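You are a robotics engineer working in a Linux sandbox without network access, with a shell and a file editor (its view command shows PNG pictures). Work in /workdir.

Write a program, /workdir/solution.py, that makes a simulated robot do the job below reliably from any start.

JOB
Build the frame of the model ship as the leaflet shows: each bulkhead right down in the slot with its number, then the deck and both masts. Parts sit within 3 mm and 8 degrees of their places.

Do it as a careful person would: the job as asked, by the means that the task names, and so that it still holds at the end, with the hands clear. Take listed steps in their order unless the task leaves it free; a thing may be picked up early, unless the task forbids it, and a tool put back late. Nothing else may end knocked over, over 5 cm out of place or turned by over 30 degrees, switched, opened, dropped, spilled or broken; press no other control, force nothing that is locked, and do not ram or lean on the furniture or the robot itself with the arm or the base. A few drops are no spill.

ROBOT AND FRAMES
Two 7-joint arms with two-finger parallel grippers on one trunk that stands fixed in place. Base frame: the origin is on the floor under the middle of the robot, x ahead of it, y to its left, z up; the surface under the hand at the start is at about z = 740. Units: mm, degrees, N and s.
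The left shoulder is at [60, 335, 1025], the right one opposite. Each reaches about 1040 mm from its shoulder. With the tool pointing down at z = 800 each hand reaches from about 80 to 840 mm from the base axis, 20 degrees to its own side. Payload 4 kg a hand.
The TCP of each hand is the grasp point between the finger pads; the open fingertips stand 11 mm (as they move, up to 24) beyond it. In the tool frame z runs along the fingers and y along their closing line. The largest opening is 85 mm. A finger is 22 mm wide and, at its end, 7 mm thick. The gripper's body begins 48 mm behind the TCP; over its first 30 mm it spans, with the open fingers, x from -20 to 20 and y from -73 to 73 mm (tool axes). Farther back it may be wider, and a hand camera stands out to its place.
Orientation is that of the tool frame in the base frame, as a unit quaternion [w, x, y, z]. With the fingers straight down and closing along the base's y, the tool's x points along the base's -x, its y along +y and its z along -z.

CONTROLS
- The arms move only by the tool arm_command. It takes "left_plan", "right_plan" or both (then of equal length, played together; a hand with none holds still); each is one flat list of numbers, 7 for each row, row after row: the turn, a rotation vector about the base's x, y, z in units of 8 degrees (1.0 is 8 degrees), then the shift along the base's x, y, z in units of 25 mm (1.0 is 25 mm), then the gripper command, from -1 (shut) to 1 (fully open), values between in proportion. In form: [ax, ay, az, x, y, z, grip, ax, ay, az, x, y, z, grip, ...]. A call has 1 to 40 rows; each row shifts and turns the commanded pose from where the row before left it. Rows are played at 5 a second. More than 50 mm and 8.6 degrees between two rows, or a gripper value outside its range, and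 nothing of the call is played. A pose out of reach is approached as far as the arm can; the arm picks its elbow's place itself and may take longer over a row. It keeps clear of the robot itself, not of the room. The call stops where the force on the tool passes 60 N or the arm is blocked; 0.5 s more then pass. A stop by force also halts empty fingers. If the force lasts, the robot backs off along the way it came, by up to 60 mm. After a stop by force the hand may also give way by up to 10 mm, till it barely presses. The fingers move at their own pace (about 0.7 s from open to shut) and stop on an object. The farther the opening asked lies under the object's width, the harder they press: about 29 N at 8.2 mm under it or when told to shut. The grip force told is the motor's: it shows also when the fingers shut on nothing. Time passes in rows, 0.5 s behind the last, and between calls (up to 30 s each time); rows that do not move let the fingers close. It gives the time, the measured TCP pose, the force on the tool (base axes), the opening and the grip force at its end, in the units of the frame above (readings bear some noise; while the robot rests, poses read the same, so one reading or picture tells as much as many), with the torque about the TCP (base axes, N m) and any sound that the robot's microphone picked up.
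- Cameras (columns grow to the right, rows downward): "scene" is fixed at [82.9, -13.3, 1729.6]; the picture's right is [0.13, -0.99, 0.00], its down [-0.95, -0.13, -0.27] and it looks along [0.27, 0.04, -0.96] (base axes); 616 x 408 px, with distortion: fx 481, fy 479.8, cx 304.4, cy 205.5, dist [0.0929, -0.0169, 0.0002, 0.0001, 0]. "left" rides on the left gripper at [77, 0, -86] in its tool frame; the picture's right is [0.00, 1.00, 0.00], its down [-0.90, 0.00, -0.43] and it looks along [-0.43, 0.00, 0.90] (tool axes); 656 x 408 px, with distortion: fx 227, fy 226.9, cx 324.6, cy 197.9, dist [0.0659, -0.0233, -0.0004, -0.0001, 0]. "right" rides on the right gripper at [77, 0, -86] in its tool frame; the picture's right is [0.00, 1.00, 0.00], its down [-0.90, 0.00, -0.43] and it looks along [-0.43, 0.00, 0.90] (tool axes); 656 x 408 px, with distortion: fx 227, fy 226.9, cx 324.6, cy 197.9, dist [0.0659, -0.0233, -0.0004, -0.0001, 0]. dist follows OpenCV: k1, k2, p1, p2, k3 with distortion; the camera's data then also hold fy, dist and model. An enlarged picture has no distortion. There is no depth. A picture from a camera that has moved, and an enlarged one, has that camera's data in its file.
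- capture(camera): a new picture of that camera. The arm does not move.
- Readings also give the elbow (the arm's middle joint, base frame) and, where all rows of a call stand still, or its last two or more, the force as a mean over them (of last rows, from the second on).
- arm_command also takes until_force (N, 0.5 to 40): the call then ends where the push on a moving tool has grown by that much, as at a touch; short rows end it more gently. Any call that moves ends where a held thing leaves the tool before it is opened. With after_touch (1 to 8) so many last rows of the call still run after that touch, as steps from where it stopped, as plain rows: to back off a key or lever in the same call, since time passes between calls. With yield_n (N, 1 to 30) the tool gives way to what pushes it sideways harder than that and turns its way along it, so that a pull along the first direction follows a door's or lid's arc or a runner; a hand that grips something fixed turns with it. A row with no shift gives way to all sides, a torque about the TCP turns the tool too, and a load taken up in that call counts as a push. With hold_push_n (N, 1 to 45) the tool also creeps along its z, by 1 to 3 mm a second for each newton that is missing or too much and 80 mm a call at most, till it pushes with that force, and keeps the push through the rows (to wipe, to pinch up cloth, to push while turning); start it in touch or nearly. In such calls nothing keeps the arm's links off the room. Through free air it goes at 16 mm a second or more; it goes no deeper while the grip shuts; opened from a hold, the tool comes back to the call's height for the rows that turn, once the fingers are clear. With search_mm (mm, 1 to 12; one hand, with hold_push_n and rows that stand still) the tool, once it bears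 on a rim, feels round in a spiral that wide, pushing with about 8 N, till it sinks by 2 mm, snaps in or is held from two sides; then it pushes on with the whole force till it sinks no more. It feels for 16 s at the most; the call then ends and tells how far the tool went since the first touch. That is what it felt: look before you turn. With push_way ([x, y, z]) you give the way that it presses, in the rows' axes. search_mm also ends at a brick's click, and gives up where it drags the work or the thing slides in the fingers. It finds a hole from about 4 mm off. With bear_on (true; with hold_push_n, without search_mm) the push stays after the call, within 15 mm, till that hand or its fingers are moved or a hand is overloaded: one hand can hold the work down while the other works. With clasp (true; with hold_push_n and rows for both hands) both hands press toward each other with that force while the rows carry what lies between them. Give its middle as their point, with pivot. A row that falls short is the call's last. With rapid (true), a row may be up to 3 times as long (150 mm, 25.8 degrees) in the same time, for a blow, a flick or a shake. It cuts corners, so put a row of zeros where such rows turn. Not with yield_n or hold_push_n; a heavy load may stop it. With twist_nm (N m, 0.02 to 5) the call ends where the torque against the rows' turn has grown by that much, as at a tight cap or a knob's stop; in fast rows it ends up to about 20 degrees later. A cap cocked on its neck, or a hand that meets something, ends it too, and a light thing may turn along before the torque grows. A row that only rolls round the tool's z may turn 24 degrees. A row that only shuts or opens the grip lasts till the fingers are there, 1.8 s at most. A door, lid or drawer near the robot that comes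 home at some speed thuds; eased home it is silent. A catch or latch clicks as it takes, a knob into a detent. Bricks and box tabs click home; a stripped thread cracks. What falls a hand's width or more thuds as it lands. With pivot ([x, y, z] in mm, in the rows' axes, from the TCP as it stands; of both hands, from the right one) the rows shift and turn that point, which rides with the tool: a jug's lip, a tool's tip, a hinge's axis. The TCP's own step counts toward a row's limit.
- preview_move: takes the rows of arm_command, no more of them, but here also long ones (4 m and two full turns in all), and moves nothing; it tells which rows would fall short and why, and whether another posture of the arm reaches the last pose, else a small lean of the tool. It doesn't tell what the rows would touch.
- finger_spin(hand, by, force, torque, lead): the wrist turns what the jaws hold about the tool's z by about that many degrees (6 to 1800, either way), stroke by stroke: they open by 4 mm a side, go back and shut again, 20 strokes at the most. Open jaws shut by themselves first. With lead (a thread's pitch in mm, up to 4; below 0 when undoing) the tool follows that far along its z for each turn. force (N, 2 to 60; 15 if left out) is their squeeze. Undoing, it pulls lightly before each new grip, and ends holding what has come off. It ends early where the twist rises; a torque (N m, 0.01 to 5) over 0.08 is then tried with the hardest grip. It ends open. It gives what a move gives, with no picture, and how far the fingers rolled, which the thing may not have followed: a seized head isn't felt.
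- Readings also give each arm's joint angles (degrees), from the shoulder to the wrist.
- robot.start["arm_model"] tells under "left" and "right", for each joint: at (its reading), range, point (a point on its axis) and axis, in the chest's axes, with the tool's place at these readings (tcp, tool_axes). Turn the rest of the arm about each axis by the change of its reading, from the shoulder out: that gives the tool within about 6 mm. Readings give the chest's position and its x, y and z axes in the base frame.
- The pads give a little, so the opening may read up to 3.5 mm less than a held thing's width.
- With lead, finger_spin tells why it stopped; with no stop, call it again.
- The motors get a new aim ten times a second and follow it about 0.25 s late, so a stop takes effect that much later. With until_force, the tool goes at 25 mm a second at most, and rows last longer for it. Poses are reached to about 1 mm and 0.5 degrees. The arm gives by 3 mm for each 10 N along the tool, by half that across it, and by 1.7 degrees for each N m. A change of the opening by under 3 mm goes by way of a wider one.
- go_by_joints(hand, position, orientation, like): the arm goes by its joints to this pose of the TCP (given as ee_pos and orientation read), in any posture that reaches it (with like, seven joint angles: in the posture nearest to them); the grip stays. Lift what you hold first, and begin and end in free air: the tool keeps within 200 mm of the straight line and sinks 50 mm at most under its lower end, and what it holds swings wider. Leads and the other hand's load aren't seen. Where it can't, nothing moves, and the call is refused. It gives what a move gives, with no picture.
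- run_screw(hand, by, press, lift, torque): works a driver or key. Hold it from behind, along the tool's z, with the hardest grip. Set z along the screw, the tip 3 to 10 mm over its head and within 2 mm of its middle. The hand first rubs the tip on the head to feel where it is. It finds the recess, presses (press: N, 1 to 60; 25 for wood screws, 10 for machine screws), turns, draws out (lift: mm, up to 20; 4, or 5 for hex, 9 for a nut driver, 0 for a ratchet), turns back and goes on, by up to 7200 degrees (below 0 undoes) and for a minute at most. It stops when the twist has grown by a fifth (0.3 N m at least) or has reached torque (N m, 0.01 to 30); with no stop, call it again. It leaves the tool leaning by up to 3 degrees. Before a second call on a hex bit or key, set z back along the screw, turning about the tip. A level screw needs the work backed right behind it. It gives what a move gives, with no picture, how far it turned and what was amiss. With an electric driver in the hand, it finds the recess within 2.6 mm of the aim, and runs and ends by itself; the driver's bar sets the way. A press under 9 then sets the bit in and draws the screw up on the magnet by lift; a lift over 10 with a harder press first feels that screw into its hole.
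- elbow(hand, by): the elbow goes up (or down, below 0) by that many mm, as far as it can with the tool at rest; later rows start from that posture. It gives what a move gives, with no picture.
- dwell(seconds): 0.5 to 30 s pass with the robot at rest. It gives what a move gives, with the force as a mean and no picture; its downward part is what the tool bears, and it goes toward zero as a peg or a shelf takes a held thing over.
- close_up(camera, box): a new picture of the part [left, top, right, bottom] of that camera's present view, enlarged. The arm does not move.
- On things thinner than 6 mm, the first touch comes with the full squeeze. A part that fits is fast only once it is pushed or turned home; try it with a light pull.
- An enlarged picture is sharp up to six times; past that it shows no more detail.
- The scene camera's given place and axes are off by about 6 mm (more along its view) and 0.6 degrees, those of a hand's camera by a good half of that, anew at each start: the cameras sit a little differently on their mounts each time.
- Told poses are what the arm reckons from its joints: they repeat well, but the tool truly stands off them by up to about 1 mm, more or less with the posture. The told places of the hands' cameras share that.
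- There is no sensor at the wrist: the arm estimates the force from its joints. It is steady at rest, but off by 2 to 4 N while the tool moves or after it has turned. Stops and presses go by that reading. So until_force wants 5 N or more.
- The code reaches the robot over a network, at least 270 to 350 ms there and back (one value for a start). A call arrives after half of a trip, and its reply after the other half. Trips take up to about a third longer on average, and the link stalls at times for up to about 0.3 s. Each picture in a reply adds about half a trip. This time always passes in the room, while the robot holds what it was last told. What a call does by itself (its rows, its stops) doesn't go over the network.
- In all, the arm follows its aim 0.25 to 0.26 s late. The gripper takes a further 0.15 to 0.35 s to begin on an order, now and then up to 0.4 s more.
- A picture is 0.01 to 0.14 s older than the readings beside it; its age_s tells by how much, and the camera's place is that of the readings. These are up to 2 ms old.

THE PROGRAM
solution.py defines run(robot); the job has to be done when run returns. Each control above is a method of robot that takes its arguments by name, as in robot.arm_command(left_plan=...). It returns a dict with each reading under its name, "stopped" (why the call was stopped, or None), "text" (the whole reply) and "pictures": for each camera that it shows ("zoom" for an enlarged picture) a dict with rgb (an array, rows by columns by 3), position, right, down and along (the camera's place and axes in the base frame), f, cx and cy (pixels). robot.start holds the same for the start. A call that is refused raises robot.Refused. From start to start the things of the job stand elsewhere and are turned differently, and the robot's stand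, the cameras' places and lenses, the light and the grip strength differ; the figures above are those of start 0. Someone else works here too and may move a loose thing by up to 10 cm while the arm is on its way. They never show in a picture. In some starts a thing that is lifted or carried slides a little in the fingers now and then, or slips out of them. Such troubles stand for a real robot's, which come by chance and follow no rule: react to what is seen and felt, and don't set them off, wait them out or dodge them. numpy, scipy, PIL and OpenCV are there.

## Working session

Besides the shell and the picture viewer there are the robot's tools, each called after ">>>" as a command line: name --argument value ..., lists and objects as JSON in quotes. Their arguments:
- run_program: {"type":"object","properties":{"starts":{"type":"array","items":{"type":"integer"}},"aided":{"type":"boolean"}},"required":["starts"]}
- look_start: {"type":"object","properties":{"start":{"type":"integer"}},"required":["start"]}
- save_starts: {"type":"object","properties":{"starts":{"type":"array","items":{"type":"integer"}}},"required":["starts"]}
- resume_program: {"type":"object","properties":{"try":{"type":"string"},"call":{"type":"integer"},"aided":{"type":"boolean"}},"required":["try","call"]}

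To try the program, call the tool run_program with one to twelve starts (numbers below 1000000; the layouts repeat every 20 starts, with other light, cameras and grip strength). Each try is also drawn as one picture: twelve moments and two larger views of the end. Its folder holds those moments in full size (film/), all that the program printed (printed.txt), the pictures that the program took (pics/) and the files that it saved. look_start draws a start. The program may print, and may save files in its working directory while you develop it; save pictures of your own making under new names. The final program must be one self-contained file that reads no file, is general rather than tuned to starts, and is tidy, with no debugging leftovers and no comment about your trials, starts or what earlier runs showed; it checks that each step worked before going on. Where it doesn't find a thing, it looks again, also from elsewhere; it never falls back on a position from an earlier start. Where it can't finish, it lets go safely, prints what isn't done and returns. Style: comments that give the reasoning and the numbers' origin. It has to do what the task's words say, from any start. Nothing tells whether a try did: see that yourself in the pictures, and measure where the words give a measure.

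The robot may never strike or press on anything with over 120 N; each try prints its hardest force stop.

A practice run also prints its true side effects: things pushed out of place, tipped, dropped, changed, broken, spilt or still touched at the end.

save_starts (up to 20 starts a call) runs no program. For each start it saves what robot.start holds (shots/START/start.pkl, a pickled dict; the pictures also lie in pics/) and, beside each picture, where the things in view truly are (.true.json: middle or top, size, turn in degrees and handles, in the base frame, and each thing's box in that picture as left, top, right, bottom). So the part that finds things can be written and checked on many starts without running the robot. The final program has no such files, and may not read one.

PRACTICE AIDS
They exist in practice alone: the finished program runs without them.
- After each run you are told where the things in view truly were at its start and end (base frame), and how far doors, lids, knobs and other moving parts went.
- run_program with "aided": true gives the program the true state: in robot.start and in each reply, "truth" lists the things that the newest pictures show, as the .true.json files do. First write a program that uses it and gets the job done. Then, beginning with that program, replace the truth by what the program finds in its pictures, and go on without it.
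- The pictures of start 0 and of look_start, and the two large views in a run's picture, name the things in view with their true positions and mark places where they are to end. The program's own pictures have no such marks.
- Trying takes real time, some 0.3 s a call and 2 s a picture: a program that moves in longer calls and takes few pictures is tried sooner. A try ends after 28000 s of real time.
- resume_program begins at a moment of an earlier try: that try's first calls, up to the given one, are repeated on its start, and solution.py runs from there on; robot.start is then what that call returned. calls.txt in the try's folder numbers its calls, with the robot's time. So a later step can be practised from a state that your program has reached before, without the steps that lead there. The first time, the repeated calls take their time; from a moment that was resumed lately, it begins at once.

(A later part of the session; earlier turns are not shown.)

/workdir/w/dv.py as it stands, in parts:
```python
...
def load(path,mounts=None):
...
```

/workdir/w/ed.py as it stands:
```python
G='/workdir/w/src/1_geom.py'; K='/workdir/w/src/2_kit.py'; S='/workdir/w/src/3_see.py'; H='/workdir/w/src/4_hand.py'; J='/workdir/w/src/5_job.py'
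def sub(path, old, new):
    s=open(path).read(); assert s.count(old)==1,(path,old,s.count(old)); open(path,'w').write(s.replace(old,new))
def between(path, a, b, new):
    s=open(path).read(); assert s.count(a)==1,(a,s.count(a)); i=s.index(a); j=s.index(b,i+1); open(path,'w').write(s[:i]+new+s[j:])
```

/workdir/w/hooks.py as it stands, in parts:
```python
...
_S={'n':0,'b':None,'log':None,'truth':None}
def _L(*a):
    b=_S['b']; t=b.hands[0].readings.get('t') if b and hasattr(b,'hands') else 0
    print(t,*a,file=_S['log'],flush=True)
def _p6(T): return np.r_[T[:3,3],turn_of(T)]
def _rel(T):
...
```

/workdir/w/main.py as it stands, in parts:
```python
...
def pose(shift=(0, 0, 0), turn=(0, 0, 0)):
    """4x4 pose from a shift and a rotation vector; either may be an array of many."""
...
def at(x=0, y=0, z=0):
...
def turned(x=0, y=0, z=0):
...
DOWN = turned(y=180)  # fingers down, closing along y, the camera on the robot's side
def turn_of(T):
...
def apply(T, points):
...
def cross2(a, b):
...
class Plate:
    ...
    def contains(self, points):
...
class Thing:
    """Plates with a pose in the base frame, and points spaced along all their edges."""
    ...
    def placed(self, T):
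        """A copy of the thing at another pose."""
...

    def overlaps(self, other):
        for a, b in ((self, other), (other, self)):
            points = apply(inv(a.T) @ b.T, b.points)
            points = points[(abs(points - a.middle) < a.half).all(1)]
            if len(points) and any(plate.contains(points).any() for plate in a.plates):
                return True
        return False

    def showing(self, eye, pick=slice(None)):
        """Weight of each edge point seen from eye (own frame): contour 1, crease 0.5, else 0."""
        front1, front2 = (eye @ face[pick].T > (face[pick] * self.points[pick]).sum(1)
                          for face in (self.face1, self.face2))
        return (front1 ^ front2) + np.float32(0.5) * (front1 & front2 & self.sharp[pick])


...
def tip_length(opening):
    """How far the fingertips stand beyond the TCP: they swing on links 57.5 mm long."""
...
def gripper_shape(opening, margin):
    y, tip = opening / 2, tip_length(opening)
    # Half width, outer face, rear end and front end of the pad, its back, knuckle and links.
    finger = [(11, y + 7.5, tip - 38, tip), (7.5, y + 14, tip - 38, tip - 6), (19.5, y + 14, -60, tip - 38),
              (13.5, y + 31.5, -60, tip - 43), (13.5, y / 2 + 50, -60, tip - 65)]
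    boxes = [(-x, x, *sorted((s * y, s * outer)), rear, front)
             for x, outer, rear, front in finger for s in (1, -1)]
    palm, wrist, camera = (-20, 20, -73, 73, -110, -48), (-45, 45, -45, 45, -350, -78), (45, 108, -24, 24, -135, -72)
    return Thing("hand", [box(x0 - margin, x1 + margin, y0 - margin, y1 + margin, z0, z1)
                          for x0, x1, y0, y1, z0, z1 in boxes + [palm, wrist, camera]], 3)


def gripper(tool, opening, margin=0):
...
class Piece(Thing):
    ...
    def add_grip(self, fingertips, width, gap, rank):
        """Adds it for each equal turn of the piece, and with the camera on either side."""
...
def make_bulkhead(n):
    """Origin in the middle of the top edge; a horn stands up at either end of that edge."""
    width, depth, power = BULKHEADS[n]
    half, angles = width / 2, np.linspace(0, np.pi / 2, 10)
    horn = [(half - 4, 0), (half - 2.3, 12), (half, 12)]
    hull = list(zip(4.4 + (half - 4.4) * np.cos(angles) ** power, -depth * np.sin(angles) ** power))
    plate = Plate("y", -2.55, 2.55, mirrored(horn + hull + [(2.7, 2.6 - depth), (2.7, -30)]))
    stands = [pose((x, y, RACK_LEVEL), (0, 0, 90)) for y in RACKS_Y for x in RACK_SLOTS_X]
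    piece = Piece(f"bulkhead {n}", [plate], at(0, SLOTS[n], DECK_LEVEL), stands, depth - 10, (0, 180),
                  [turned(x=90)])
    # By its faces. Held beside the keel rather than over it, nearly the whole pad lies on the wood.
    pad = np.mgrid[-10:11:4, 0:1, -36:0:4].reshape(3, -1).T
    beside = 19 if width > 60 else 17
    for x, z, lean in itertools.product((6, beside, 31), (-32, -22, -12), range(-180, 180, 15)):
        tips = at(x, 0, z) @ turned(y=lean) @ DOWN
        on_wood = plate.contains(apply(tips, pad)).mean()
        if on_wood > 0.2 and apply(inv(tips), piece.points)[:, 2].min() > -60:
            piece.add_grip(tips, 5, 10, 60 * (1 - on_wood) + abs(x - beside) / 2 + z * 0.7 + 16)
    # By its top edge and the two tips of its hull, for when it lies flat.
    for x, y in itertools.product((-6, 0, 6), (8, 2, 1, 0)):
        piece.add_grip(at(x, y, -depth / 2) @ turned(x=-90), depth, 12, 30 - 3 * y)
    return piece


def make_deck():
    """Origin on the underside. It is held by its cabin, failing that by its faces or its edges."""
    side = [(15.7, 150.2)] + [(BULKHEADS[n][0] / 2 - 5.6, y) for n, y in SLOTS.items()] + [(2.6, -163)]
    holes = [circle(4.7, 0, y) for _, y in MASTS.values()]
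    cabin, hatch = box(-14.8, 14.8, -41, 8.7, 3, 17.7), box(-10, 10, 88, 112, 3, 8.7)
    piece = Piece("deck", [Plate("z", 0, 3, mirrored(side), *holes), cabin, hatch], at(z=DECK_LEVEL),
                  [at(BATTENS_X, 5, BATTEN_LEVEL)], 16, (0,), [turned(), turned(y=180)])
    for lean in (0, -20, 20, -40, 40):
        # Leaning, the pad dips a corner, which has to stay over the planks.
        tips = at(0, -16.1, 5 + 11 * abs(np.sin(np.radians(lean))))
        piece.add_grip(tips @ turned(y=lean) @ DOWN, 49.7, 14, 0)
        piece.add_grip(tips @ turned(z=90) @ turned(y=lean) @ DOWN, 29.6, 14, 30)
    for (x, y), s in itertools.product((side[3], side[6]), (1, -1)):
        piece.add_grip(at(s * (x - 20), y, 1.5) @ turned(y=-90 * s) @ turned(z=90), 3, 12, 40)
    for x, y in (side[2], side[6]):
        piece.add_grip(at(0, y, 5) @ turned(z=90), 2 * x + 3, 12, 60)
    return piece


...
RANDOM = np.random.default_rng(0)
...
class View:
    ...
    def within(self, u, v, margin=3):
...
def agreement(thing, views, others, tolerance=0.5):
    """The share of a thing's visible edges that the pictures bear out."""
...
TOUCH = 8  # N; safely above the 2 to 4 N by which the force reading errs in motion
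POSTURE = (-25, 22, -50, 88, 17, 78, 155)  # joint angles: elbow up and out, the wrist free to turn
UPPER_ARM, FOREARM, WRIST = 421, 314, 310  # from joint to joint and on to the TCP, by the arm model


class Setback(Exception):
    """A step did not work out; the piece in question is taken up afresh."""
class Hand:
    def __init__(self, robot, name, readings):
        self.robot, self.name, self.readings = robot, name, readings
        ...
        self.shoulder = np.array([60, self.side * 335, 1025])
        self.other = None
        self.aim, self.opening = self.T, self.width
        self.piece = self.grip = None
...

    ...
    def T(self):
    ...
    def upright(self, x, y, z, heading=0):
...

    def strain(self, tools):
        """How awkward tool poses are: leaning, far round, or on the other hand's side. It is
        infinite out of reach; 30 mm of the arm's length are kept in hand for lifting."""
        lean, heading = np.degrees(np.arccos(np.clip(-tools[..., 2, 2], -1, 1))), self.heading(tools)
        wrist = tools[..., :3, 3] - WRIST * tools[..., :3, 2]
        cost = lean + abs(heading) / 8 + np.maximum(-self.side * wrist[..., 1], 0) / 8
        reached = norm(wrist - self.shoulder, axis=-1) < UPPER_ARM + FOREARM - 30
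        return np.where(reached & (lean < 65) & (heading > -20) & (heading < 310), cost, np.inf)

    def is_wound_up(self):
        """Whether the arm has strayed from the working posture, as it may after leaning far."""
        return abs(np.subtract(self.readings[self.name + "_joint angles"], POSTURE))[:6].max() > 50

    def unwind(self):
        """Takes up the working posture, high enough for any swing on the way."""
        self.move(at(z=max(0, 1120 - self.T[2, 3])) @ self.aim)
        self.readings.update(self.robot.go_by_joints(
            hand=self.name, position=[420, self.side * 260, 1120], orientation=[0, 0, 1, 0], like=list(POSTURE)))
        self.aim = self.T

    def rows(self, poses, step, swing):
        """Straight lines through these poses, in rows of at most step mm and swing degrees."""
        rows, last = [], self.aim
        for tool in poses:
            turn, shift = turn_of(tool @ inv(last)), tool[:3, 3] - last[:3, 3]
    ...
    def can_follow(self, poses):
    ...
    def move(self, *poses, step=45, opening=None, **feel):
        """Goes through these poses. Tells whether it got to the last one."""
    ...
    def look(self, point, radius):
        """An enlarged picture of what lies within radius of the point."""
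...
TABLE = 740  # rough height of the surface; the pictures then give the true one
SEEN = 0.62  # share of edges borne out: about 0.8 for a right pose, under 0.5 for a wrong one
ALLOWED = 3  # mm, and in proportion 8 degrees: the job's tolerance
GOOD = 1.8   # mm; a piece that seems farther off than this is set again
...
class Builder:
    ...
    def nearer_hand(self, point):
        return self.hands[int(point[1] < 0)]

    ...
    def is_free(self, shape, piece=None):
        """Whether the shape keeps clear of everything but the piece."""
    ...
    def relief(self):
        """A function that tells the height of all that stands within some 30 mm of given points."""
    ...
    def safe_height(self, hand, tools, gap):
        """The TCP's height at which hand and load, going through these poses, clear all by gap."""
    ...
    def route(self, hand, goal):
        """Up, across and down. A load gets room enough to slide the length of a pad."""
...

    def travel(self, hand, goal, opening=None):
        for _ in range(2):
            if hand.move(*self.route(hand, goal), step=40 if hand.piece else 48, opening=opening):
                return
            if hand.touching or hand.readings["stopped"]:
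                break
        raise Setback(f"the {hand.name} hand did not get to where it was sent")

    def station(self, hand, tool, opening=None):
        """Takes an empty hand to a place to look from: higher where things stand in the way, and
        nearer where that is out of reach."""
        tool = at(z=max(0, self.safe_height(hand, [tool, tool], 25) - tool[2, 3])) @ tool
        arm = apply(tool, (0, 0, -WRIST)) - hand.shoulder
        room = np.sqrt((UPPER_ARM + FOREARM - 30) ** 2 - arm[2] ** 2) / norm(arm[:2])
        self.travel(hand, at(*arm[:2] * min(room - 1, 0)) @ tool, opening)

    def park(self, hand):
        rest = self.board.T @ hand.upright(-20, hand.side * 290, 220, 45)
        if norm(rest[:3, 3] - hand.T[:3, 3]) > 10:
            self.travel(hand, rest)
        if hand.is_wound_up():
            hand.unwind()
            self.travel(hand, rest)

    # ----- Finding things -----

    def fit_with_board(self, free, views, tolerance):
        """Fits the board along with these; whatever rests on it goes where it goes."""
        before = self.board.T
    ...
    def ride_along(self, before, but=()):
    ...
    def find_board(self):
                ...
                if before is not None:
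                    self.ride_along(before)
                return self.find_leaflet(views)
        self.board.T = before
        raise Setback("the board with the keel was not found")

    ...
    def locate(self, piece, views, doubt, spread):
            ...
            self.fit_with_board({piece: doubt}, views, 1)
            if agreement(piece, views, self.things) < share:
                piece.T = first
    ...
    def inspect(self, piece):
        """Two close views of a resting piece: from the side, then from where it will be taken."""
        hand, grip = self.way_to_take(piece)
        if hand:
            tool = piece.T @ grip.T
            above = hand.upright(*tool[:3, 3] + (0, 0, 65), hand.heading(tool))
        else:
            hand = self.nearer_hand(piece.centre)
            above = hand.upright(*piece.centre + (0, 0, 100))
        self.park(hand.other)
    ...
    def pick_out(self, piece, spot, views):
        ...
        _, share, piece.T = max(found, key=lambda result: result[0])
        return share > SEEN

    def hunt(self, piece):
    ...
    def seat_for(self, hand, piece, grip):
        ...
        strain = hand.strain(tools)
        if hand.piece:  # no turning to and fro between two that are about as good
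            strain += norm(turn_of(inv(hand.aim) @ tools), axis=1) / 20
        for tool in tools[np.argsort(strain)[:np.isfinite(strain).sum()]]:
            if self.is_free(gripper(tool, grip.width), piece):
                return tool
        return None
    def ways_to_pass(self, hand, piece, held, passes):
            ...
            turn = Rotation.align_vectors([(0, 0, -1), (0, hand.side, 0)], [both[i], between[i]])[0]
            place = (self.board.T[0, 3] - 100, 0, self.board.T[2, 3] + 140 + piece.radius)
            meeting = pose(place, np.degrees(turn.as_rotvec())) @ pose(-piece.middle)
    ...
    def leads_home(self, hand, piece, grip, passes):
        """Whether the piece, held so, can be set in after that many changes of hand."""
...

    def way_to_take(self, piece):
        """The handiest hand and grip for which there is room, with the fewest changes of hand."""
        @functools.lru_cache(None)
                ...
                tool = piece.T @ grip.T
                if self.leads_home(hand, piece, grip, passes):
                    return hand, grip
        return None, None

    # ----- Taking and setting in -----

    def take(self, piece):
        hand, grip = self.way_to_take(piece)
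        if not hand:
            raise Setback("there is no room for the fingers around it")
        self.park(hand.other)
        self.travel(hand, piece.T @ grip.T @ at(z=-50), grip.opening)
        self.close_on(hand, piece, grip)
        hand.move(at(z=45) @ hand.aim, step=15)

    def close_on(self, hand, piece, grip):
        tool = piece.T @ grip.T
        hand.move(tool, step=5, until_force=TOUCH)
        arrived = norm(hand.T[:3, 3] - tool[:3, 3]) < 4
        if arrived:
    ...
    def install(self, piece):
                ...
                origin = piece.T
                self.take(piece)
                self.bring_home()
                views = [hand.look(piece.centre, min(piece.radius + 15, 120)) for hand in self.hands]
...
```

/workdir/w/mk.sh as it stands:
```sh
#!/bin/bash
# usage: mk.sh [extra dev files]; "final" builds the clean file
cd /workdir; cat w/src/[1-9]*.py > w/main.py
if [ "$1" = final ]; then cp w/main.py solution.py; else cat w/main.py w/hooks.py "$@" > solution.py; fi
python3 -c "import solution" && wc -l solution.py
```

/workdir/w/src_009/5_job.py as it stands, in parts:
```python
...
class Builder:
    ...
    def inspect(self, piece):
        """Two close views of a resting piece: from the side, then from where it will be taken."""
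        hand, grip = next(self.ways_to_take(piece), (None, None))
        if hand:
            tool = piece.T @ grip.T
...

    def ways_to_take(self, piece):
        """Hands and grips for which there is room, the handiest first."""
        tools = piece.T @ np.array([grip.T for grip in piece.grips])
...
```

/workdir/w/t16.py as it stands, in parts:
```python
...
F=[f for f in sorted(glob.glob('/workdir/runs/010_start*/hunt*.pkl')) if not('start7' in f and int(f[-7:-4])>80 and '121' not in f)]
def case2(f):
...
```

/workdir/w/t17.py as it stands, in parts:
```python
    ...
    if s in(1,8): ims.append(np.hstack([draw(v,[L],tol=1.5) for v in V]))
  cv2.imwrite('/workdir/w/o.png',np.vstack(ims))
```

```bash
cd /workdir/w; python3 - <<'E'
from ed import *
between(H,'''    def strain(''','''    def is_wound_up''','''    def strain(self, tools):
        """How awkward tool poses are: leaning, far round, or on the other hand's side. It is
        infinite where elbow or wrist would come near their stops, or the arm near the other."""
        lean, heading = np.degrees(np.arccos(np.clip(-tools[..., 2, 2], -1, 1))), self.heading(tools)
        wrist = tools[..., :3, 3] - WRIST * tools[..., :3, 2]
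        across = np.maximum(self.side * (self.divide - wrist[..., 1]), 0)
        x, y, z = np.moveaxis(wrist - self.shoulder, -1, 0)
        span, bearing = np.sqrt(x * x + y * y + z * z), np.arctan2(y, x)
        # The forearm's direction with the elbow up, by the law of cosines.
        dip = np.arccos(np.clip((FOREARM ** 2 + span ** 2 - UPPER_ARM ** 2) / (2 * FOREARM * span), -1, 1))
        slope = np.arcsin(z / span) - dip
        forearm = np.stack([np.cos(slope) * np.cos(bearing), np.cos(slope) * np.sin(bearing), np.sin(slope)], -1)
        bent = (forearm * tools[..., :3, 2]).sum(-1) < np.cos(np.radians(105))
        able = (span > SPAN[0]) & (span < SPAN[1]) & (x > 80) & ~bent & (across < 230)
        able &= (lean < 65) & (heading > -20) & (heading < 310)
        return np.where(able, lean + abs(heading) / 8 + across / 5, np.inf)

    def within_reach(self, tool):
        """The pose moved level, toward the shoulder or away, as far as is needed to reach it."""
        arm = apply(tool, (0, 0, -WRIST)) - self.shoulder
        wanted = np.clip(norm(arm[:2]), SPAN[0] - 30, np.sqrt(SPAN[1] ** 2 - arm[2] ** 2))
        return at(*arm[:2] * (wanted / norm(arm[:2]) - 1)) @ tool

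''')
sub(H,'''by the arm model
''','''by the arm model
SPAN = (260, 705)  # shoulder to wrist: the elbow allows 243 to 735, and lifting takes some of that
''')
sub(H,'''        self.other = None
''','''        self.other, self.divide = None, 0  # divide: the y at which the other hand's side begins
''')
between(J,'''    def travel(''','''    # ----- Finding things''','''    def travel(self, hand, goal, opening=None):
        """Where the arm runs into a joint's stop, it tries again from the working posture."""
        for fresh in (False, True):
            if fresh:
                hand.unwind()
            if hand.move(*self.route(hand, goal), step=40 if hand.piece else 48, opening=opening):
                return
            if hand.touching or hand.readings["stopped"]:
                break
            if norm(hand.T[:3, 3] - goal[:3, 3]) < 10 and hand.move(goal):
                return
        raise Setback(f"the {hand.name} hand did not get to where it was sent")

    def station(self, hand, tool, opening=None):
        """Takes a hand to about this pose: higher where things stand in the way."""
        tool = hand.within_reach(tool)
        lift = max(0, self.safe_height(hand, [tool, tool], 25) - tool[2, 3])
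        self.travel(hand, at(z=lift) @ tool, opening)

    def park(self, hand):
        rest = hand.upright(420, hand.divide + hand.side * 390, TABLE + 240, 20)
        if hand.is_wound_up():
            hand.unwind()
        if norm(rest[:3, 3] - hand.T[:3, 3]) > 10:
            self.travel(hand, rest)

''')
sub(J,"return self.hands[int(point[1] < 0)]","return self.hands[int(point[1] < self.board.T[1, 3])]")
sub(J,'''                    self.ride_along(before)
                return self.find''','''                    self.ride_along(before)
                for hand in self.hands:
                    hand.divide = self.board.T[1, 3]
                return self.find''')
sub(J,'''            if agreement(piece, views, self.things) < share:''','''            if agreement(piece, views, self.things) < max(share, SURE):''')
sub(J,'''SEEN = 0.62  # share of edges borne out: about 0.8 for a right pose, under 0.5 for a wrong one
''','''SEEN = 0.62  # share of edges borne out: 0.75 to 0.9 for a right pose, about 0.3 for a wrong one
SURE = 0.7   # the same for the best of a search, which may match wood figure or print by chance
''')
sub(J,"        return share > SEEN\n","        return share > SURE\n")
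sub(J,'''            if self.is_free(gripper(tool, grip.width), piece):
                return tool''','''            # The gripper's boxes are generous; a hold that is a little off is given that benefit.
            if self.is_free(gripper(tool, grip.width, -1.5 if grip is hand.grip else 0), piece):
                return tool''')
sub(J,"if hand.piece:  # no turning","if grip is hand.grip:  # no turning")
sub(J,"place = (self.board.T[0, 3] - 100, 0, self.board.T[2, 3] + 140 + piece.radius)","place = (430, hand.divide / 2, self.board.T[2, 3] + 150 + piece.radius)")
sub(J,'''    def way_to_take(self, piece):
        """The handiest hand and grip for which there is room, with the fewest changes of hand."""''','''    def ways_to_take(self, piece):
        """Hands and grips for which there is room: fewest changes of hand and least strain first."""''')
sub(J,'''                tool = piece.T @ grip.T
                if self.leads_home(hand, piece, grip, passes):
                    return hand, grip
        return None, None
''','''                if self.leads_home(hand, piece, grip, passes):
                    yield hand, grip
''')
sub(J,'''        hand, grip = self.way_to_take(piece)
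        if hand:''','''        hand, grip = next(self.ways_to_take(piece), (None, None))
        if hand:''')
between(J,'''    def take(self''','''    def close_on''','''    def take(self, piece):
        """Takes the piece up. Returns False where the fingers cannot get at it."""
        for hand, grip in itertools.islice(self.ways_to_take(piece), 12):
            tool = piece.T @ grip.T
            self.park(hand.other)
            if hand.can_follow([*self.route(hand, tool @ at(z=-50)), tool]):
                self.travel(hand, tool @ at(z=-50), grip.opening)
                self.close_on(hand, piece, grip)
                hand.move(at(z=45) @ hand.aim, step=15)
                return True
        return False

''')
sub(J,'''                self.take(piece)
''','''                if not self.take(piece):
                    raise Setback("there is no room for the fingers around it")
''')
s=open('hooks.py').read()
s=s.replace("    print(t,*a,file=_S['log'],flush=True)","    _pr(t,*a,file=_S['log'],flush=True)\nimport builtins as _bi\n_pr=_bi.print\n_said=[]\ndef print(*a):\n    _L('SAY',*a)\n    if a not in _said and len(_said)<8 or a[0][:3] in('Not','The','Sto','Tra'): _pr(*a)\n    _said.append(a)")
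open('hooks.py','w').write(s)
E
cat > res.py <<'E'
# res.py RUNDIR VIEWID : state literals for resuming; prints the call number of that picture
import sys,pickle,numpy as np
d,i=sys.argv[1],int(sys.argv[2]); p=pickle.load(open(f'/workdir/runs/{d}/v{i:03d}.pkl','rb'))
open('/workdir/w/resume.py','w').write(f'''

_M={ {k:v.tolist() for k,v in p['mounts'].items()} }
_T={ {k:v.tolist() for k,v in p['things'].items()} }
class _R:
    def __init__(s,r):
        s.r=r; s.start=dict(r.start); s.start['pictures']={{h:r.capture(camera=h)['pictures'][h] for h in('left','right')}}
    def __getattr__(s,k): return getattr(s.r,k)
def _resume(robot):
    _S['log']=open('log.txt','w'); b=Builder(_R(robot))
    for h in b.hands: h.mount.T=np.array(_M[h.name]); h.divide=_T['board'][1][3]
    for t in (b.board,b.leaflet,*b.pieces): t.T=np.array(_T[t.name]) if t.name in _T else None
    return b
''')
print(p['state']['t'])
E
python3 res.py 010_start5 17; sed -n 36,50p ../runs/010_start5/calls.txt | cut -c1-80
python3 - <<'E'
import pickle
print(pickle.load(open('/workdir/runs/010_start5/hunt017.pkl','rb'))['T'].round(3).tolist())
E
```

```text
79.3
36 62.9 s close_up
37 64.5 s arm_command
38 64.8 s close_up
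39 66.9 s arm_command
40 70.0 s arm_command
41 71.4 s arm_command
42 74.9 s arm_command
43 76.2 s arm_command
44 77.7 s arm_command
45 79.3 s arm_command
46 79.7 s close_up
47 81.7 s arm_command
48 82.0 s close_up
49 85.1 s arm_command
50 85.4 s close_up
[[-0.999, 0.003, 0.05, 415.832], [-0.05, 0.006, -0.999, 253.558], [-0.003, -1.0, -0.006, 753.631], [0.0, 0.0, 0.0, 1.0]]
```

```bash
cd /workdir; cat > w/x.py <<'E'
def run(robot):
    b=_resume(robot); h=b.hands[0]; p=b.bulkheads[0]; B=b.board.T
    def tr(tag):
        h.look(apply(h.T,(0,0,25)),70)
        t=[t for t in h.readings['truth'] if t['name']=='bulkhead' and t['size'][1]==52]
        k=[t for t in h.readings['truth'] if t['name']=='keel']
        _pr(tag,_rel(h.T)[:3,3],h.readings['left_wrist_force'],[(apply(inv(B),x['centre']),x['yaw'],x['tilt']) for x in t],[x['centre'] for x in k])
    b.travel(h,B@h.upright(-33,213,60),0); tr('above')
    h.move(B@h.upright(-33,213,20),step=2,until_force=5); tr('touch')
    h.move(at(-20)@h.aim,step=4); tr('drag20')
    h.move(at(-20)@h.aim,step=4); tr('drag40')
    h.move(at(0,-40)@h.aim,step=4); tr('dragy')
    h.move(h.aim@turned(z=-20),step=4); tr('turn20')
    h.move(at(z=40)@h.aim); tr('up')
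E
w/mk.sh w/resume.py w/x.py
```

```text
1378 solution.py
```

>>> resume_program --try "010_start5" --call 46 --aided true

```text
start 5: the program ran to its end; ended at 101 s after 16 calls; force stops 0; side effects: none; picture: runs/011_start5/film.png
truly, at the start (base frame, mm): bulkhead middle [385.0, 318.0, 796.0], turned 0.0 degrees; bulkhead middle [489.0, -218.0, 794.0], turned 0.0 degrees; bulkhead middle [333.0, -218.0, 793.0], turned 0.0 degrees; bulkhead middle [437.0, 318.0, 792.0], turned 0.0 degrees; bulkhead middle [437.0, -218.0, 793.0], turned 0.0 degrees; bulkhead middle [333.0, 318.0, 793.0], turned 0.0 degrees; bulkhead middle [489.0, 318.0, 794.0], turned 0.0 degrees; bulkhead middle [385.0, -218.0, 796.0], turned 0.0 degrees; deck middle [303.0, 49.0, 768.0], turned -90.0 degrees; tall mast middle [265.0, 265.0, 819.0], turned -90.0 degrees; short mast middle [265.0, -165.0, 805.0], turned -90.0 degrees; keel middle [443.0, 50.0, 798.0], turned -90.0 degrees; ship leaflet middle [655.0, 32.0, 873.0], turned -87.0 degrees; ship project board middle [375.0, 50.0, 770.0], turned -90.0 degrees
truly, at the end (base frame, mm): bulkhead middle [412.0, 268.0, 753.0], turned -111.0 degrees; bulkhead middle [489.0, -218.0, 794.0], turned 0.0 degrees; bulkhead middle [333.0, -218.0, 793.0], turned 0.0 degrees; bulkhead middle [437.0, 318.0, 792.0], turned 0.0 degrees; bulkhead middle [437.0, -218.0, 793.0], turned 0.0 degrees; bulkhead middle [333.0, 318.0, 793.0], turned 0.0 degrees; bulkhead middle [489.0, 318.0, 794.0], turned 0.0 degrees; bulkhead middle [385.0, -218.0, 796.0], turned 0.0 degrees; deck middle [303.0, 49.0, 768.0], turned -90.0 degrees; tall mast middle [265.0, 265.0, 819.0], turned -90.0 degrees; short mast middle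 [265.0, -165.0, 805.0], turned -90.0 degrees; ship project board middle [375.0, 50.0, 770.0], turned -90.0 degrees; keel middle [443.0, 50.0, 798.0], turned -90.0 degrees; ship leaflet middle [655.0, 32.0, 873.0], turned -87.0 degrees; red tape gun middle [619.0, -506.0, 769.0], turned 10.0 degrees
above [-33.1 213.   59.9] [-0.6, 0.9, 1.6] [(array([-26.5, 217.8,   2.4]), 176.0, 90)] [[443.0, 50.0, 798.0]]
touch [-33.  213.1  28.8] [-0.7, 0.3, 0.5] [(array([-26.5, 217.8,   2.4]), -165.0, 90)] [[443.0, 50.0, 798.0]]
drag20 [-53.1 213.4  29.3] [0.0, 0.2, 0.1] [(array([-29.5, 217.8,   2.4]), -174.0, 90)] [[443.0, 50.0, 798.0]]
drag40 [-72.8 213.3  28.9] [0.9, -0.3, 1.0] [(array([-30.5, 217.8,   2.4]), -111.0, 90)] [[443.0, 50.0, 798.0]]
dragy [-72.4 173.5  29. ] [-1.1, 2.2, 0.6] [(array([-30.5, 217.8,   2.4]), -111.0, 90)] [[443.0, 50.0, 798.0]]
turn20 [-72.5 173.7  28.6] [0.0, -0.3, 0.1] [(array([-30.5, 217.8,   2.4]), -111.0, 90)] [[443.0, 50.0, 798.0]]
up [-72.6 173.7  68.9] [-0.2, -0.4, -0.8] [(array([-30.5, 217.8,   2.4]), -111.0, 90)] [[443.0, 50.0, 798.0]]
```

```bash
cd /workdir; cat > w/x.py <<'E'
def run(robot):
    b=_resume(robot); h=b.hands[0]; p=b.bulkheads[0]; B=b.board.T
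    def tr(tag):
        h.look(apply(h.T,(0,0,25)),50)
        t=[t for t in h.readings['truth'] if t['name']=='bulkhead' and t['size'][1]==52]
        k=[t for t in h.readings['truth'] if t['name']=='keel']
        _pr(tag,_rel(h.T)[:3,3],h.readings['left_wrist_force'],[apply(inv(B),x['centre']) for x in t],[x['centre'] for x in k],h.readings['stopped'])
    b.travel(h,B@h.upright(-31,213,60),0)
    h.move(B@h.upright(-31,213,20),step=2,until_force=5); tr('touch')
    h.move(h.aim,h.aim,h.aim,hold_push_n=5); tr('press')
    h.move(at(-40)@h.aim,step=4,hold_push_n=5); tr('drag40')
    h.move(at(0,-40)@h.aim,step=4,hold_push_n=5); tr('dragy')
    h.move(*[h.aim@turned(z=-a) for a in range(4,44,4)],hold_push_n=5); tr('turn40')
    h.move(at(z=40)@h.aim); tr('up')
E
w/mk.sh w/resume.py w/x.py
```

```text
1378 solution.py
```

>>> resume_program --try "010_start5" --call 46 --aided true

```text
start 5: the program ran to its end; ended at 102 s after 15 calls; force stops 0; side effects: none; picture: runs/012_start5/film.png
truly, at the start (base frame, mm): bulkhead middle [385.0, 318.0, 796.0], turned 0.0 degrees; bulkhead middle [489.0, -218.0, 794.0], turned 0.0 degrees; bulkhead middle [333.0, -218.0, 793.0], turned 0.0 degrees; bulkhead middle [437.0, 318.0, 792.0], turned 0.0 degrees; bulkhead middle [437.0, -218.0, 793.0], turned 0.0 degrees; bulkhead middle [333.0, 318.0, 793.0], turned 0.0 degrees; bulkhead middle [489.0, 318.0, 794.0], turned 0.0 degrees; bulkhead middle [385.0, -218.0, 796.0], turned 0.0 degrees; deck middle [303.0, 49.0, 768.0], turned -90.0 degrees; tall mast middle [265.0, 265.0, 819.0], turned -90.0 degrees; short mast middle [265.0, -165.0, 805.0], turned -90.0 degrees; keel middle [443.0, 50.0, 798.0], turned -90.0 degrees; ship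 leaflet middle [655.0, 32.0, 873.0], turned -87.0 degrees; ship project board middle [375.0, 50.0, 770.0], turned -90.0 degrees
truly, at the end (base frame, mm): bulkhead middle [382.0, 252.0, 753.0], turned -98.0 degrees; bulkhead middle [489.0, -218.0, 794.0], turned 0.0 degrees; bulkhead middle [333.0, -218.0, 793.0], turned 0.0 degrees; bulkhead middle [437.0, 318.0, 792.0], turned 0.0 degrees; bulkhead middle [437.0, -218.0, 793.0], turned 0.0 degrees; bulkhead middle [333.0, 318.0, 793.0], turned 0.0 degrees; bulkhead middle [489.0, 318.0, 794.0], turned 0.0 degrees; bulkhead middle [385.0, -218.0, 796.0], turned 0.0 degrees; deck middle [303.0, 48.0, 768.0], turned -90.0 degrees; tall mast middle [265.0, 265.0, 819.0], turned -90.0 degrees; short mast middle [265.0, -165.0, 805.0], turned -90.0 degrees; ship project board middle [375.0, 50.0, 770.0], turned -90.0 degrees; keel middle [443.0, 50.0, 798.0], turned -90.0 degrees; ship leaflet middle [655.0, 32.0, 873.0], turned -87.0 degrees; red tape gun middle [619.0, -506.0, 769.0], turned 10.0 degrees
touch [-31.3 212.9  29.1] [-1.3, 0.5, 1.5] [array([-26.5, 217.8,   2.4])] [[443.0, 50.0, 798.0]] None
press [-31.2 213.2  29.1] [-2.7, 2.0, 5.2] [array([-26.5, 217.8,   2.4])] [[443.0, 50.0, 798.0]] None
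drag40 [-68.8 213.1  28.9] [3.3, 0.5, 5.6] [array([-52.5, 216.8,   2.3])] [[443.0, 50.0, 798.0]] None
dragy [-70.7 174.2  28.8] [-1.2, 4.1, 3.6] [array([-58.5, 201.8,   3.3])] [[443.0, 50.0, 798.0]] None
turn40 [-71.1 173.7  28.7] [-0.8, 2.0, 2.7] [array([-60.5, 201.8,   3.3])] [[443.0, 50.0, 798.0]] None
up [-70.4 173.9  67.3] [-0.9, 0.1, -0.9] [array([-60.5, 201.8,   2.3])] [[443.0, 50.0, 798.0]] None
```

```bash
cd /workdir; cat > w/mv.py <<'E'
# mv.py RUNDIR cols scale ids... : montage of saved views
import sys,pickle,cv2,numpy as np
d,cols,sc=sys.argv[1],int(sys.argv[2]),float(sys.argv[3]); ims=[]
for i in sys.argv[4:]:
    p=pickle.load(open(f'/workdir/runs/{d}/v{int(i):03d}.pkl','rb')); im=cv2.imdecode(p['rgb'],1)[:,:,::-1]
    im=cv2.resize(im,(int(656*sc),int(408*sc)),interpolation=cv2.INTER_AREA); cv2.putText(im,i,(2,14),0,.5,(0,255,255),1); ims.append(im)
while len(ims)%cols: ims.append(ims[0]*0)
cv2.imwrite('/workdir/w/o.png',np.vstack([np.hstack(ims[i:i+cols]) for i in range(0,len(ims),cols)]))
E
python3 w/mv.py 012_start5 3 0.5 1 2 3 4 5 6
```

```text
(no output)
```

View /workdir/w/o.png

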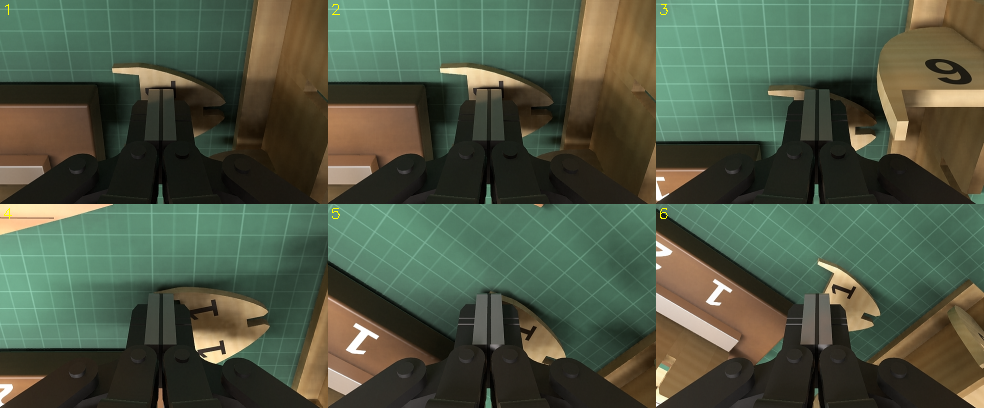

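```bash
cd /workdir/w; python3 - <<'E'
from ed import *
between(G,'''    def overlaps(''','''    def showing(''','''    def within(self, points):
        """Those of these points that lie inside the thing."""
        own = apply(inv(self.T), points)
        near = (abs(own - self.middle) < self.half).all(1)
        if near.any():
            near[near] = np.any([plate.contains(own[near]) for plate in self.plates], axis=0)
        return points[near]

    def overlaps(self, other):
        return len(self.within(other.cloud)) > 0 or len(other.within(self.cloud)) > 0

''')
between(K,'''    # By its top edge''','''def make_deck''','''    # By its top edge and the two tips of its hull, for when it lies flat. Propped on something, it
    # needs a slanting hand; y is how far past the middle of the wood the higher fingertip reaches.
    slants = [(0, 0), (12, 0), (-12, 0), (24, 0), (-24, 0), (0, 15), (0, -15)]
    for x, y, (pitch, roll) in itertools.product((-6, 0, 6), (8, 2, 1, 0), slants):
        deeper = depth / 2 * abs(np.sin(np.radians(pitch)))
        tips = at(x, y + deeper, -depth / 2) @ turned(z=roll) @ turned(x=pitch - 90)
        piece.add_grip(tips, depth, 9, 40 - 10 * min(y, 3) + abs(pitch) + abs(roll))
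    # By its two sides, if the fingers open that far.
    for y, roll in itertools.product((8, 2, 1), (0, 15, -15)) if width < 80 else ():
        tips = at(0, y, -2) @ turned(x=roll - 90) @ turned(z=90)
        piece.add_grip(tips, width, 9, 60 - 10 * min(y, 3) + abs(roll))
    return piece


''')
between(K,'''    palm, wrist, camera =''','''    return Thing("hand"''','''    palm = (-20, 20, -65 - y / 5, 65 + y / 5, -110, -48)
    wrist, camera = (-45, 45, -45, 45, -350, -78), (45, 108, -24, 24, -135, -72)
''')
sub(J,'''    # ----- Taking and setting in -----
''','''    # ----- Making room -----

    def room_around(self, piece, T):
        """A mark from 0 to 6 for how well the fingers would get at the piece at this pose, once it
        has dropped flat if it can."""
        ups = np.array([s * turn[2, :3] for turn in piece.lying for s in (1, -1)]) @ T[:3, :3].T
        tilt = Rotation.align_vectors([(0, 0, 1)], [ups[ups[:, 2].argmax()]])[0]
        middle = apply(T, piece.middle)
        flat = pose(middle, np.degrees(tilt.as_rotvec())) @ pose(-middle) @ T
        flat = at(z=self.board.T[2, 3] + 1.5 - apply(flat, piece.points)[:, 2].min()) @ flat
        if self.is_free(piece.placed(flat), piece):
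            T = flat
        grip = min(piece.grips, key=lambda grip: grip.rank + 1000 * (T[2] @ grip.T[:, 2]))
        tool = T @ grip.T
        tool = at(z=apply(T, piece.middle)[2] - apply(tool, (0, 0, tip_length(grip.opening)))[2]) @ tool
        trials = ((45, 0), (25, 0), (10, 0), (0, 1), (0, 4), (0, 8))  # mm higher, mm stouter
        free = (self.is_free(gripper(at(z=up) @ tool, grip.opening, margin), piece) for up, margin in trials)
        return sum(itertools.takewhile(bool, free))

    def imagine_push(self, hand, piece):
        """Thinks a random push with the shut fingers through. Yields places to end it, with marks."""
        bearing = turned(z=RANDOM.uniform(0, 360))
        step = 3 * bearing[:3, 1]
        turn = turned(*RANDOM.normal(0, 8, 2)) @ bearing @ turned(z=90 * RANDOM.integers(4)) @ DOWN
        tips = RANDOM.choice(piece.cloud) - 5 * step - (0, 0, RANDOM.uniform(0, 4))
        tool = start = pose(tips) @ turn @ at(z=-tip_length(0))
        if hand.strain(start) == np.inf or not self.is_free(gripper(start, 0, 2)):
            return
        pushed = piece.placed(at(z=1.5) @ piece.T)
        for count in range(1, 28):
            tool = pose(step) @ tool
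            touched = gripper(tool, 0).within(pushed.cloud)
            if len(touched):
                # The touched point goes along, and the piece swings round it like a plate whose
                # friction acts at half its radius.
                point = touched.mean(0)
                lever = (point - pushed.centre)[:2]
                swing = np.degrees(cross2(lever, step) / (lever @ lever + piece.radius ** 2 / 4))
                pushed.T = pose(point + step, (0, 0, swing)) @ pose(-point) @ pushed.T
            if not (self.is_free(gripper(tool, 0, 1), piece) and self.is_free(pushed, piece)):
                return
            shift = norm(pushed.cloud - piece.cloud, axis=1).mean()
            if count % 3 == 0 and shift > 8:
                crowding = (self.relief()(pushed.cloud).mean() - self.board.T[2, 3]) / 40
                off_board = norm(np.maximum(abs(apply(inv(self.board.T), pushed.centre) - self.board.middle)
                                            - self.board.half + 30, 0)[:2])
                yield self.room_around(piece, pushed.T) - crowding - off_board / 20, start, tool

    def nudge(self, piece):
        """Pushes a piece that lies too tight for the fingers to where there is more room."""
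        hand = self.nearer_hand(piece.centre)
        self.park(hand.other)
        pushes = [push for _ in range(3000) for push in self.imagine_push(hand, piece)]
        for _, start, end in sorted(pushes, key=lambda push: -push[0])[:20]:
            if hand.can_follow([*self.route(hand, start @ at(z=-40)), start, end]):
                self.travel(hand, start @ at(z=-40), 0)
                hand.move(start, step=5, until_force=TOUCH)
                short = hand.T[2, 3] - start[2, 3]
                if short < 3:
                    hand.move(at(z=max(short, 0)) @ end, step=5, until_force=TOUCH)
                back = (start - end)[:3, 3]
                clear = pose(2 * back / norm(back)) @ hand.aim
                hand.move(clear, clear @ at(z=-50), step=15)
                return
        raise Setback("there is no room for the fingers around it")

    # ----- Taking and setting in -----
''')
E
cd ..; cat > w/t19.py <<'E'
from t16 import *
np.set_printoptions(precision=0)
def gs(g): return f"{apply(g.T,(0,0,tip_length(g.width)))} z{g.T[:3,2]*10} w{g.width} r{g.rank:.0f}"
for f in F[int(sys.argv[1])::2]:
    H,V,p=case2(f); p.T=H['T']; t=time.time()
    for h in b.hands: h.divide=b.board.T[1,3]
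    h,g=next(b.ways_to_take(p),(None,None))
    s=f[-14:-4]+' '+p.name[-1]
    if h: print(s,h.name,gs(g),'passes',next(n for n in range(3) if b.leads_home(h,p,g,n)),round(time.time()-t,1))
    else:
        t1=time.time(); h=b.nearer_hand(p.centre); P=sorted([q for _ in range(3000) for q in b.imagine_push(h,p)],key=lambda q:-q[0])
        print(s,'NONE',round(t1-t,1),'at',apply(inv(b.board.T),p.centre),'room',b.room_around(p,p.T),len(P),round(time.time()-t1),[(round(m,1),apply(inv(b.board.T)@a,(0,0,24)),(e-a)[:2,3]) for m,a,e in P[:1]])
E
export OMP_NUM_THREADS=1 OPENBLAS_NUM_THREADS=1; (python3 w/t19.py 0 > /tmp/a 2>&1 & sleep 2; python3 w/t19.py 1 > /tmp/b 2>&1; wait); cat /tmp/a /tmp/b | sed -E 's/ +/ /g; s/np.float64//g; s/array//g'
```

```text
t1/hunt027 2 NONE 0.2 at [ 82. -180. -0.] room 2 50 6 [((3.3), ([ 67., -142., 5.]), ([ -2., -27.]))]
t1/hunt077 6 left [ 19. 0. -32.] z[ 0. 0. -10.] w5 r17 passes 0 0.1
t1/hunt105 8 NONE 0.2 at [ -35. -200. 11.] room 2 20 6 [((2.8), ([ -4., -201., 20.]), ([-72., 4.]))]
12/hunt029 2 right [ 19. 0. -32.] z[ 0. 0. -10.] w5 r8 passes 0 0.0
12/hunt091 7 right [ 19. 0. -32.] z[-7. 0. -7.] w5 r40 passes 0 0.3
t3/hunt059 4 left [ -6. -8. -24.] z[ -0. -10. 0.] w49 r10 passes 1 1.6
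t3/hunt095 6 left [-0. -2. -2.] z[ -0. -10. -3.] w78 r55 passes 1 0.9
t5/hunt017 1 NONE 0.2 at [-27. 218. 3.] room 2 10 4 [((-0.4), ([ 12., 197., 4.]), ([-18., 1.]))]
t5/hunt075 7 right [-19. 0. -12.] z[ 0. 0. 10.] w5 r40 passes 1 3.3
t7/hunt017 1 left [ 17. 0. -22.] z[-5. 0. -9.] w5 r42 passes 0 0.1
t7/hunt049 5 NONE 0.2 at [ -0. -233. 7.] room 0 0 4 []
t7/hunt121 1 left [ -6. 2. -20.] z[ 0. 10. 0.] w41 r30 passes 1 2.1
t8/hunt043 3 left [-19. 0. -32.] z[ 3. -0. -10.] w5 r2 passes 0 0.1
t8/hunt249 8 right [ 6. 0. -12.] z[-9. 0. -5.] w5 r55 passes 0 0.3
t1/hunt059 5 right [-19. 0. -32.] z[ 9. -0. -5.] w5 r11 passes 0 0.1
t1/hunt093 7 NONE 0.2 at [102. -13. 1.] room 1 4 4 [((-2.8), ([103., -54., 0.]), ([2., 9.]))]
12/hunt017 1 left [ -6. 2. -20.] z[-3. 10. 0.] w41 r45 passes 1 0.9
12/hunt065 5 right [ 19. 0. -32.] z[ 0. 0. -10.] w5 r7 passes 0 0.0
t3/hunt017 1 left [-17. 0. -32.] z[ -0. 0. -10.] w5 r20 passes 0 0.0
t3/hunt077 5 right [ 6. -2. -24.] z[ -0. -10. 0.] w48 r20 passes 1 1.1
t3/hunt117 8 right [-17. 0. -32.] z[ 3. -0. -10.] w5 r36 passes 0 0.1
t5/hunt063 6 left [-0. -1. -2.] z[ -0. -10. -3.] w78 r65 passes 1 0.9
t5/hunt093 8 right [-17. 0. -32.] z[ -0. 0. -10.] w5 r28 passes 0 0.0
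t7/hunt043 5 right [-19. 0. -32.] z[ -0. 0. -10.] w5 r7 passes 0 0.1
t7/hunt079 8 right [-0. -2. -2.] z[ -0. -10. 0.] w44 r50 passes 2 34.3
t8/hunt027 2 right [ 31. 0. -32.] z[ 0. 0. -10.] w5 r31 passes 0 0.1
t8/hunt227 6 left [-0. -2. -2.] z[ -0. -10. 0.] w78 r40 passes 1 0.8
```

```bash
cd /workdir/w; python3 - <<'E'
from ed import *
between(J,'''    def imagine_push(''','''            if hand.can_follow([*self.route(hand, start''','''    def imagine_push(self, hand, piece, start, bearing):
        """Thinks through a level push with the shut fingers, in steps of 3 mm, for as long as hand
        and piece meet nothing else. Yields the poses of the tool and the piece."""
        if not self.is_free(gripper(start, 0, 1.5)) or hand.strain(start) == np.inf:
            return
        step = apply(turned(z=bearing), (0, 3, 0))
        tool, pushed = start, piece.placed(at(z=2) @ piece.T)
        for _ in range(36):
            tool = pose(step) @ tool
            touched = gripper(tool, 0).within(pushed.cloud - (0, 0, 3))
            if len(touched):
                # The touched point goes along, and the piece swings round it like a plate whose
                # friction acts at half its radius.
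                point = touched.mean(0)
                lever = (point - pushed.centre)[:2]
                swing = np.degrees(cross2(lever, step) / (lever @ lever + piece.radius ** 2 / 4))
                pushed.T = pose(point + step, (0, 0, swing)) @ pose(-point) @ pushed.T
            if not (self.is_free(gripper(tool, 0, 1), piece) and self.is_free(pushed, piece)):
                return
            if len(touched):
                yield tool, pushed.T

    def plan_pushes(self, hand, piece):
        """Pushes as start and end poses, the best first: random ones, then variations of the best."""
        relief, pushes, trials = self.relief(), [], []
        for bearing in RANDOM.uniform(0, 360, 6000):
            tips = RANDOM.choice(piece.cloud) + apply(turned(z=bearing), RANDOM.uniform((0, -22, -4), (0, -10, 0)))
            turn = turned(*RANDOM.normal(0, 12, 2)) @ turned(z=bearing + 90 * RANDOM.integers(4)) @ DOWN
            trials.append((pose(tips) @ turn, bearing))
        for _ in range(4):
            for tips, bearing in trials:
                start = tips @ at(z=-tip_length(0))
                for end, T in list(self.imagine_push(hand, piece, start, bearing))[:1:-4]:
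                    x, y, _ = abs(apply(inv(self.board.T) @ T, piece.middle) - self.board.middle) - self.board.half
                    # Beyond room for the fingers, open ground well inside the board's rim counts.
                    crowding = relief(apply(T, piece.points)).mean() - self.board.T[2, 3] + 2 * max(x + 30, y + 30, 0)
                    moved = norm(apply(T, piece.points) - piece.cloud, axis=1).mean()
                    mark = self.room_around(piece, T) + (min(moved, 40) - crowding) / 40
                    pushes.append((mark, tips, bearing, start, end))
            pushes = sorted(pushes, key=lambda push: -push[0])[:20]
            trials = [(tips @ pose(RANDOM.normal(0, (3, 3, 1)), RANDOM.normal(0, 5, 3)), bearing + RANDOM.normal(0, 8))
                      for _, tips, bearing, _, _ in pushes * 25]
        return [(start, end) for *_, start, end in pushes]

    def nudge(self, piece):
        """Pushes a piece that lies too tight for the fingers to where there is more room."""
        hand = self.nearer_hand(piece.centre)
        self.park(hand.other)
        for start, end in self.plan_pushes(hand, piece):
''')
E
cd ..; cat > w/t20.py <<'E'
from t16 import *
np.set_printoptions(precision=0)
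for c in sys.argv[1:]:
  for clear in (0,1):
    s,n=c.split(':'); H,V,p=case2(f'/workdir/runs/010_start{s}/hunt{n}.pkl'); p.T=H['T']; B=b.board.T
    for h in b.hands: h.divide=B[1,3]
    if clear:
        for q in b.bulkheads:
            if q is not p: q.T=B@q.place
    for k in range(4):
        t=time.time(); h,g=next(b.ways_to_take(p),(None,None))
        if h: print(c,clear,'TAKE',g.width,g.rank); break
        h=b.nearer_hand(p.centre); P=b.plan_pushes(h,p)
        if not P: print(c,clear,'STUCK'); break
        a,e=P[0]; d=(e-a)[:2,3]; c0=apply(inv(B),p.centre)
        T=[T for tool,T in b.imagine_push(h,p,a,np.degrees(np.arctan2(-d[0],d[1]))) if norm(tool-e)<.1][0]
        print(c,clear,c0,'push',d,'lean',a[:2,2]*57,'->',apply(inv(B)@T,p.middle),'turn',turn_of(T@inv(p.T))[2].round(),'room',b.room_around(p,T),round(time.time()-t),'s',flush=True)
        n_=T[:3,1]*np.sign(T[2,1]); m=apply(T,p.middle); fl=pose((m[0],m[1],B[2,3]+2.9),np.degrees(Rotation.align_vectors([(0,0,1)],[n_])[0].as_rotvec()))@pose(-m)@T
        p.T=fl if b.is_free(p.placed(fl),p) and apply(inv(B),m)[0]<72 else at(z=-2)@T
E
export OMP_NUM_THREADS=1 OPENBLAS_NUM_THREADS=1; (python3 w/t20.py 1:027 5:017 7:049 > /tmp/a 2>&1 & sleep 2; python3 w/t20.py 1:105 1:093 > /tmp/b 2>&1; wait); cat /tmp/a /tmp/b | sed -E 's/ +/ /g; s/np.float64//g; s/array//g'
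```

```text
Still running in the background as job /tmp/bash_jobs.1000/97219118a367 (pid 3537).
```

```bash
cat /tmp/a /tmp/b | sed -E 's/ +/ /g; s/np.float64//g; s/array//g'
```

```text
1:027 0 [ 82. -180. -0.] push [ -6. -48.] lean [ 1. -15.] -> [ 76. -222. 2.] turn -1.0 room 6 89 s
1:027 0 TAKE 72 40.0
1:027 1 [ 82. -180. -0.] push [ -8. -53.] lean [-12. 10.] -> [ 77. -219. 2.] turn 1.0 room 6 90 s
1:027 1 TAKE 72 40.0
5:017 0 [-27. 218. 3.] push [ 74. -10.] lean [3. 5.] -> [ -4. 221. 5.] turn 80.0 room 4 49 s
5:017 0 TAKE 41 30.0
5:017 1 TAKE 52 50.0
7:049 0 STUCK
7:049 1 [ -0. -233. 7.] push [67. 18.] lean [ 7. -7.] -> [ 61. -210. 9.] turn 8.0 room 6 85 s
7:049 1 TAKE 48 40.0
1:105 0 [ -35. -200. 11.] push [-84. 7.] lean [3. 2.] -> [-109. -193. 12.] turn -1.0 room 6 264 s
1:105 0 [-109. -193. 10.] push [28. 92.] lean [ 5. 10.] -> [ -78. -120. 13.] turn 17.0 room 6 292 s
```

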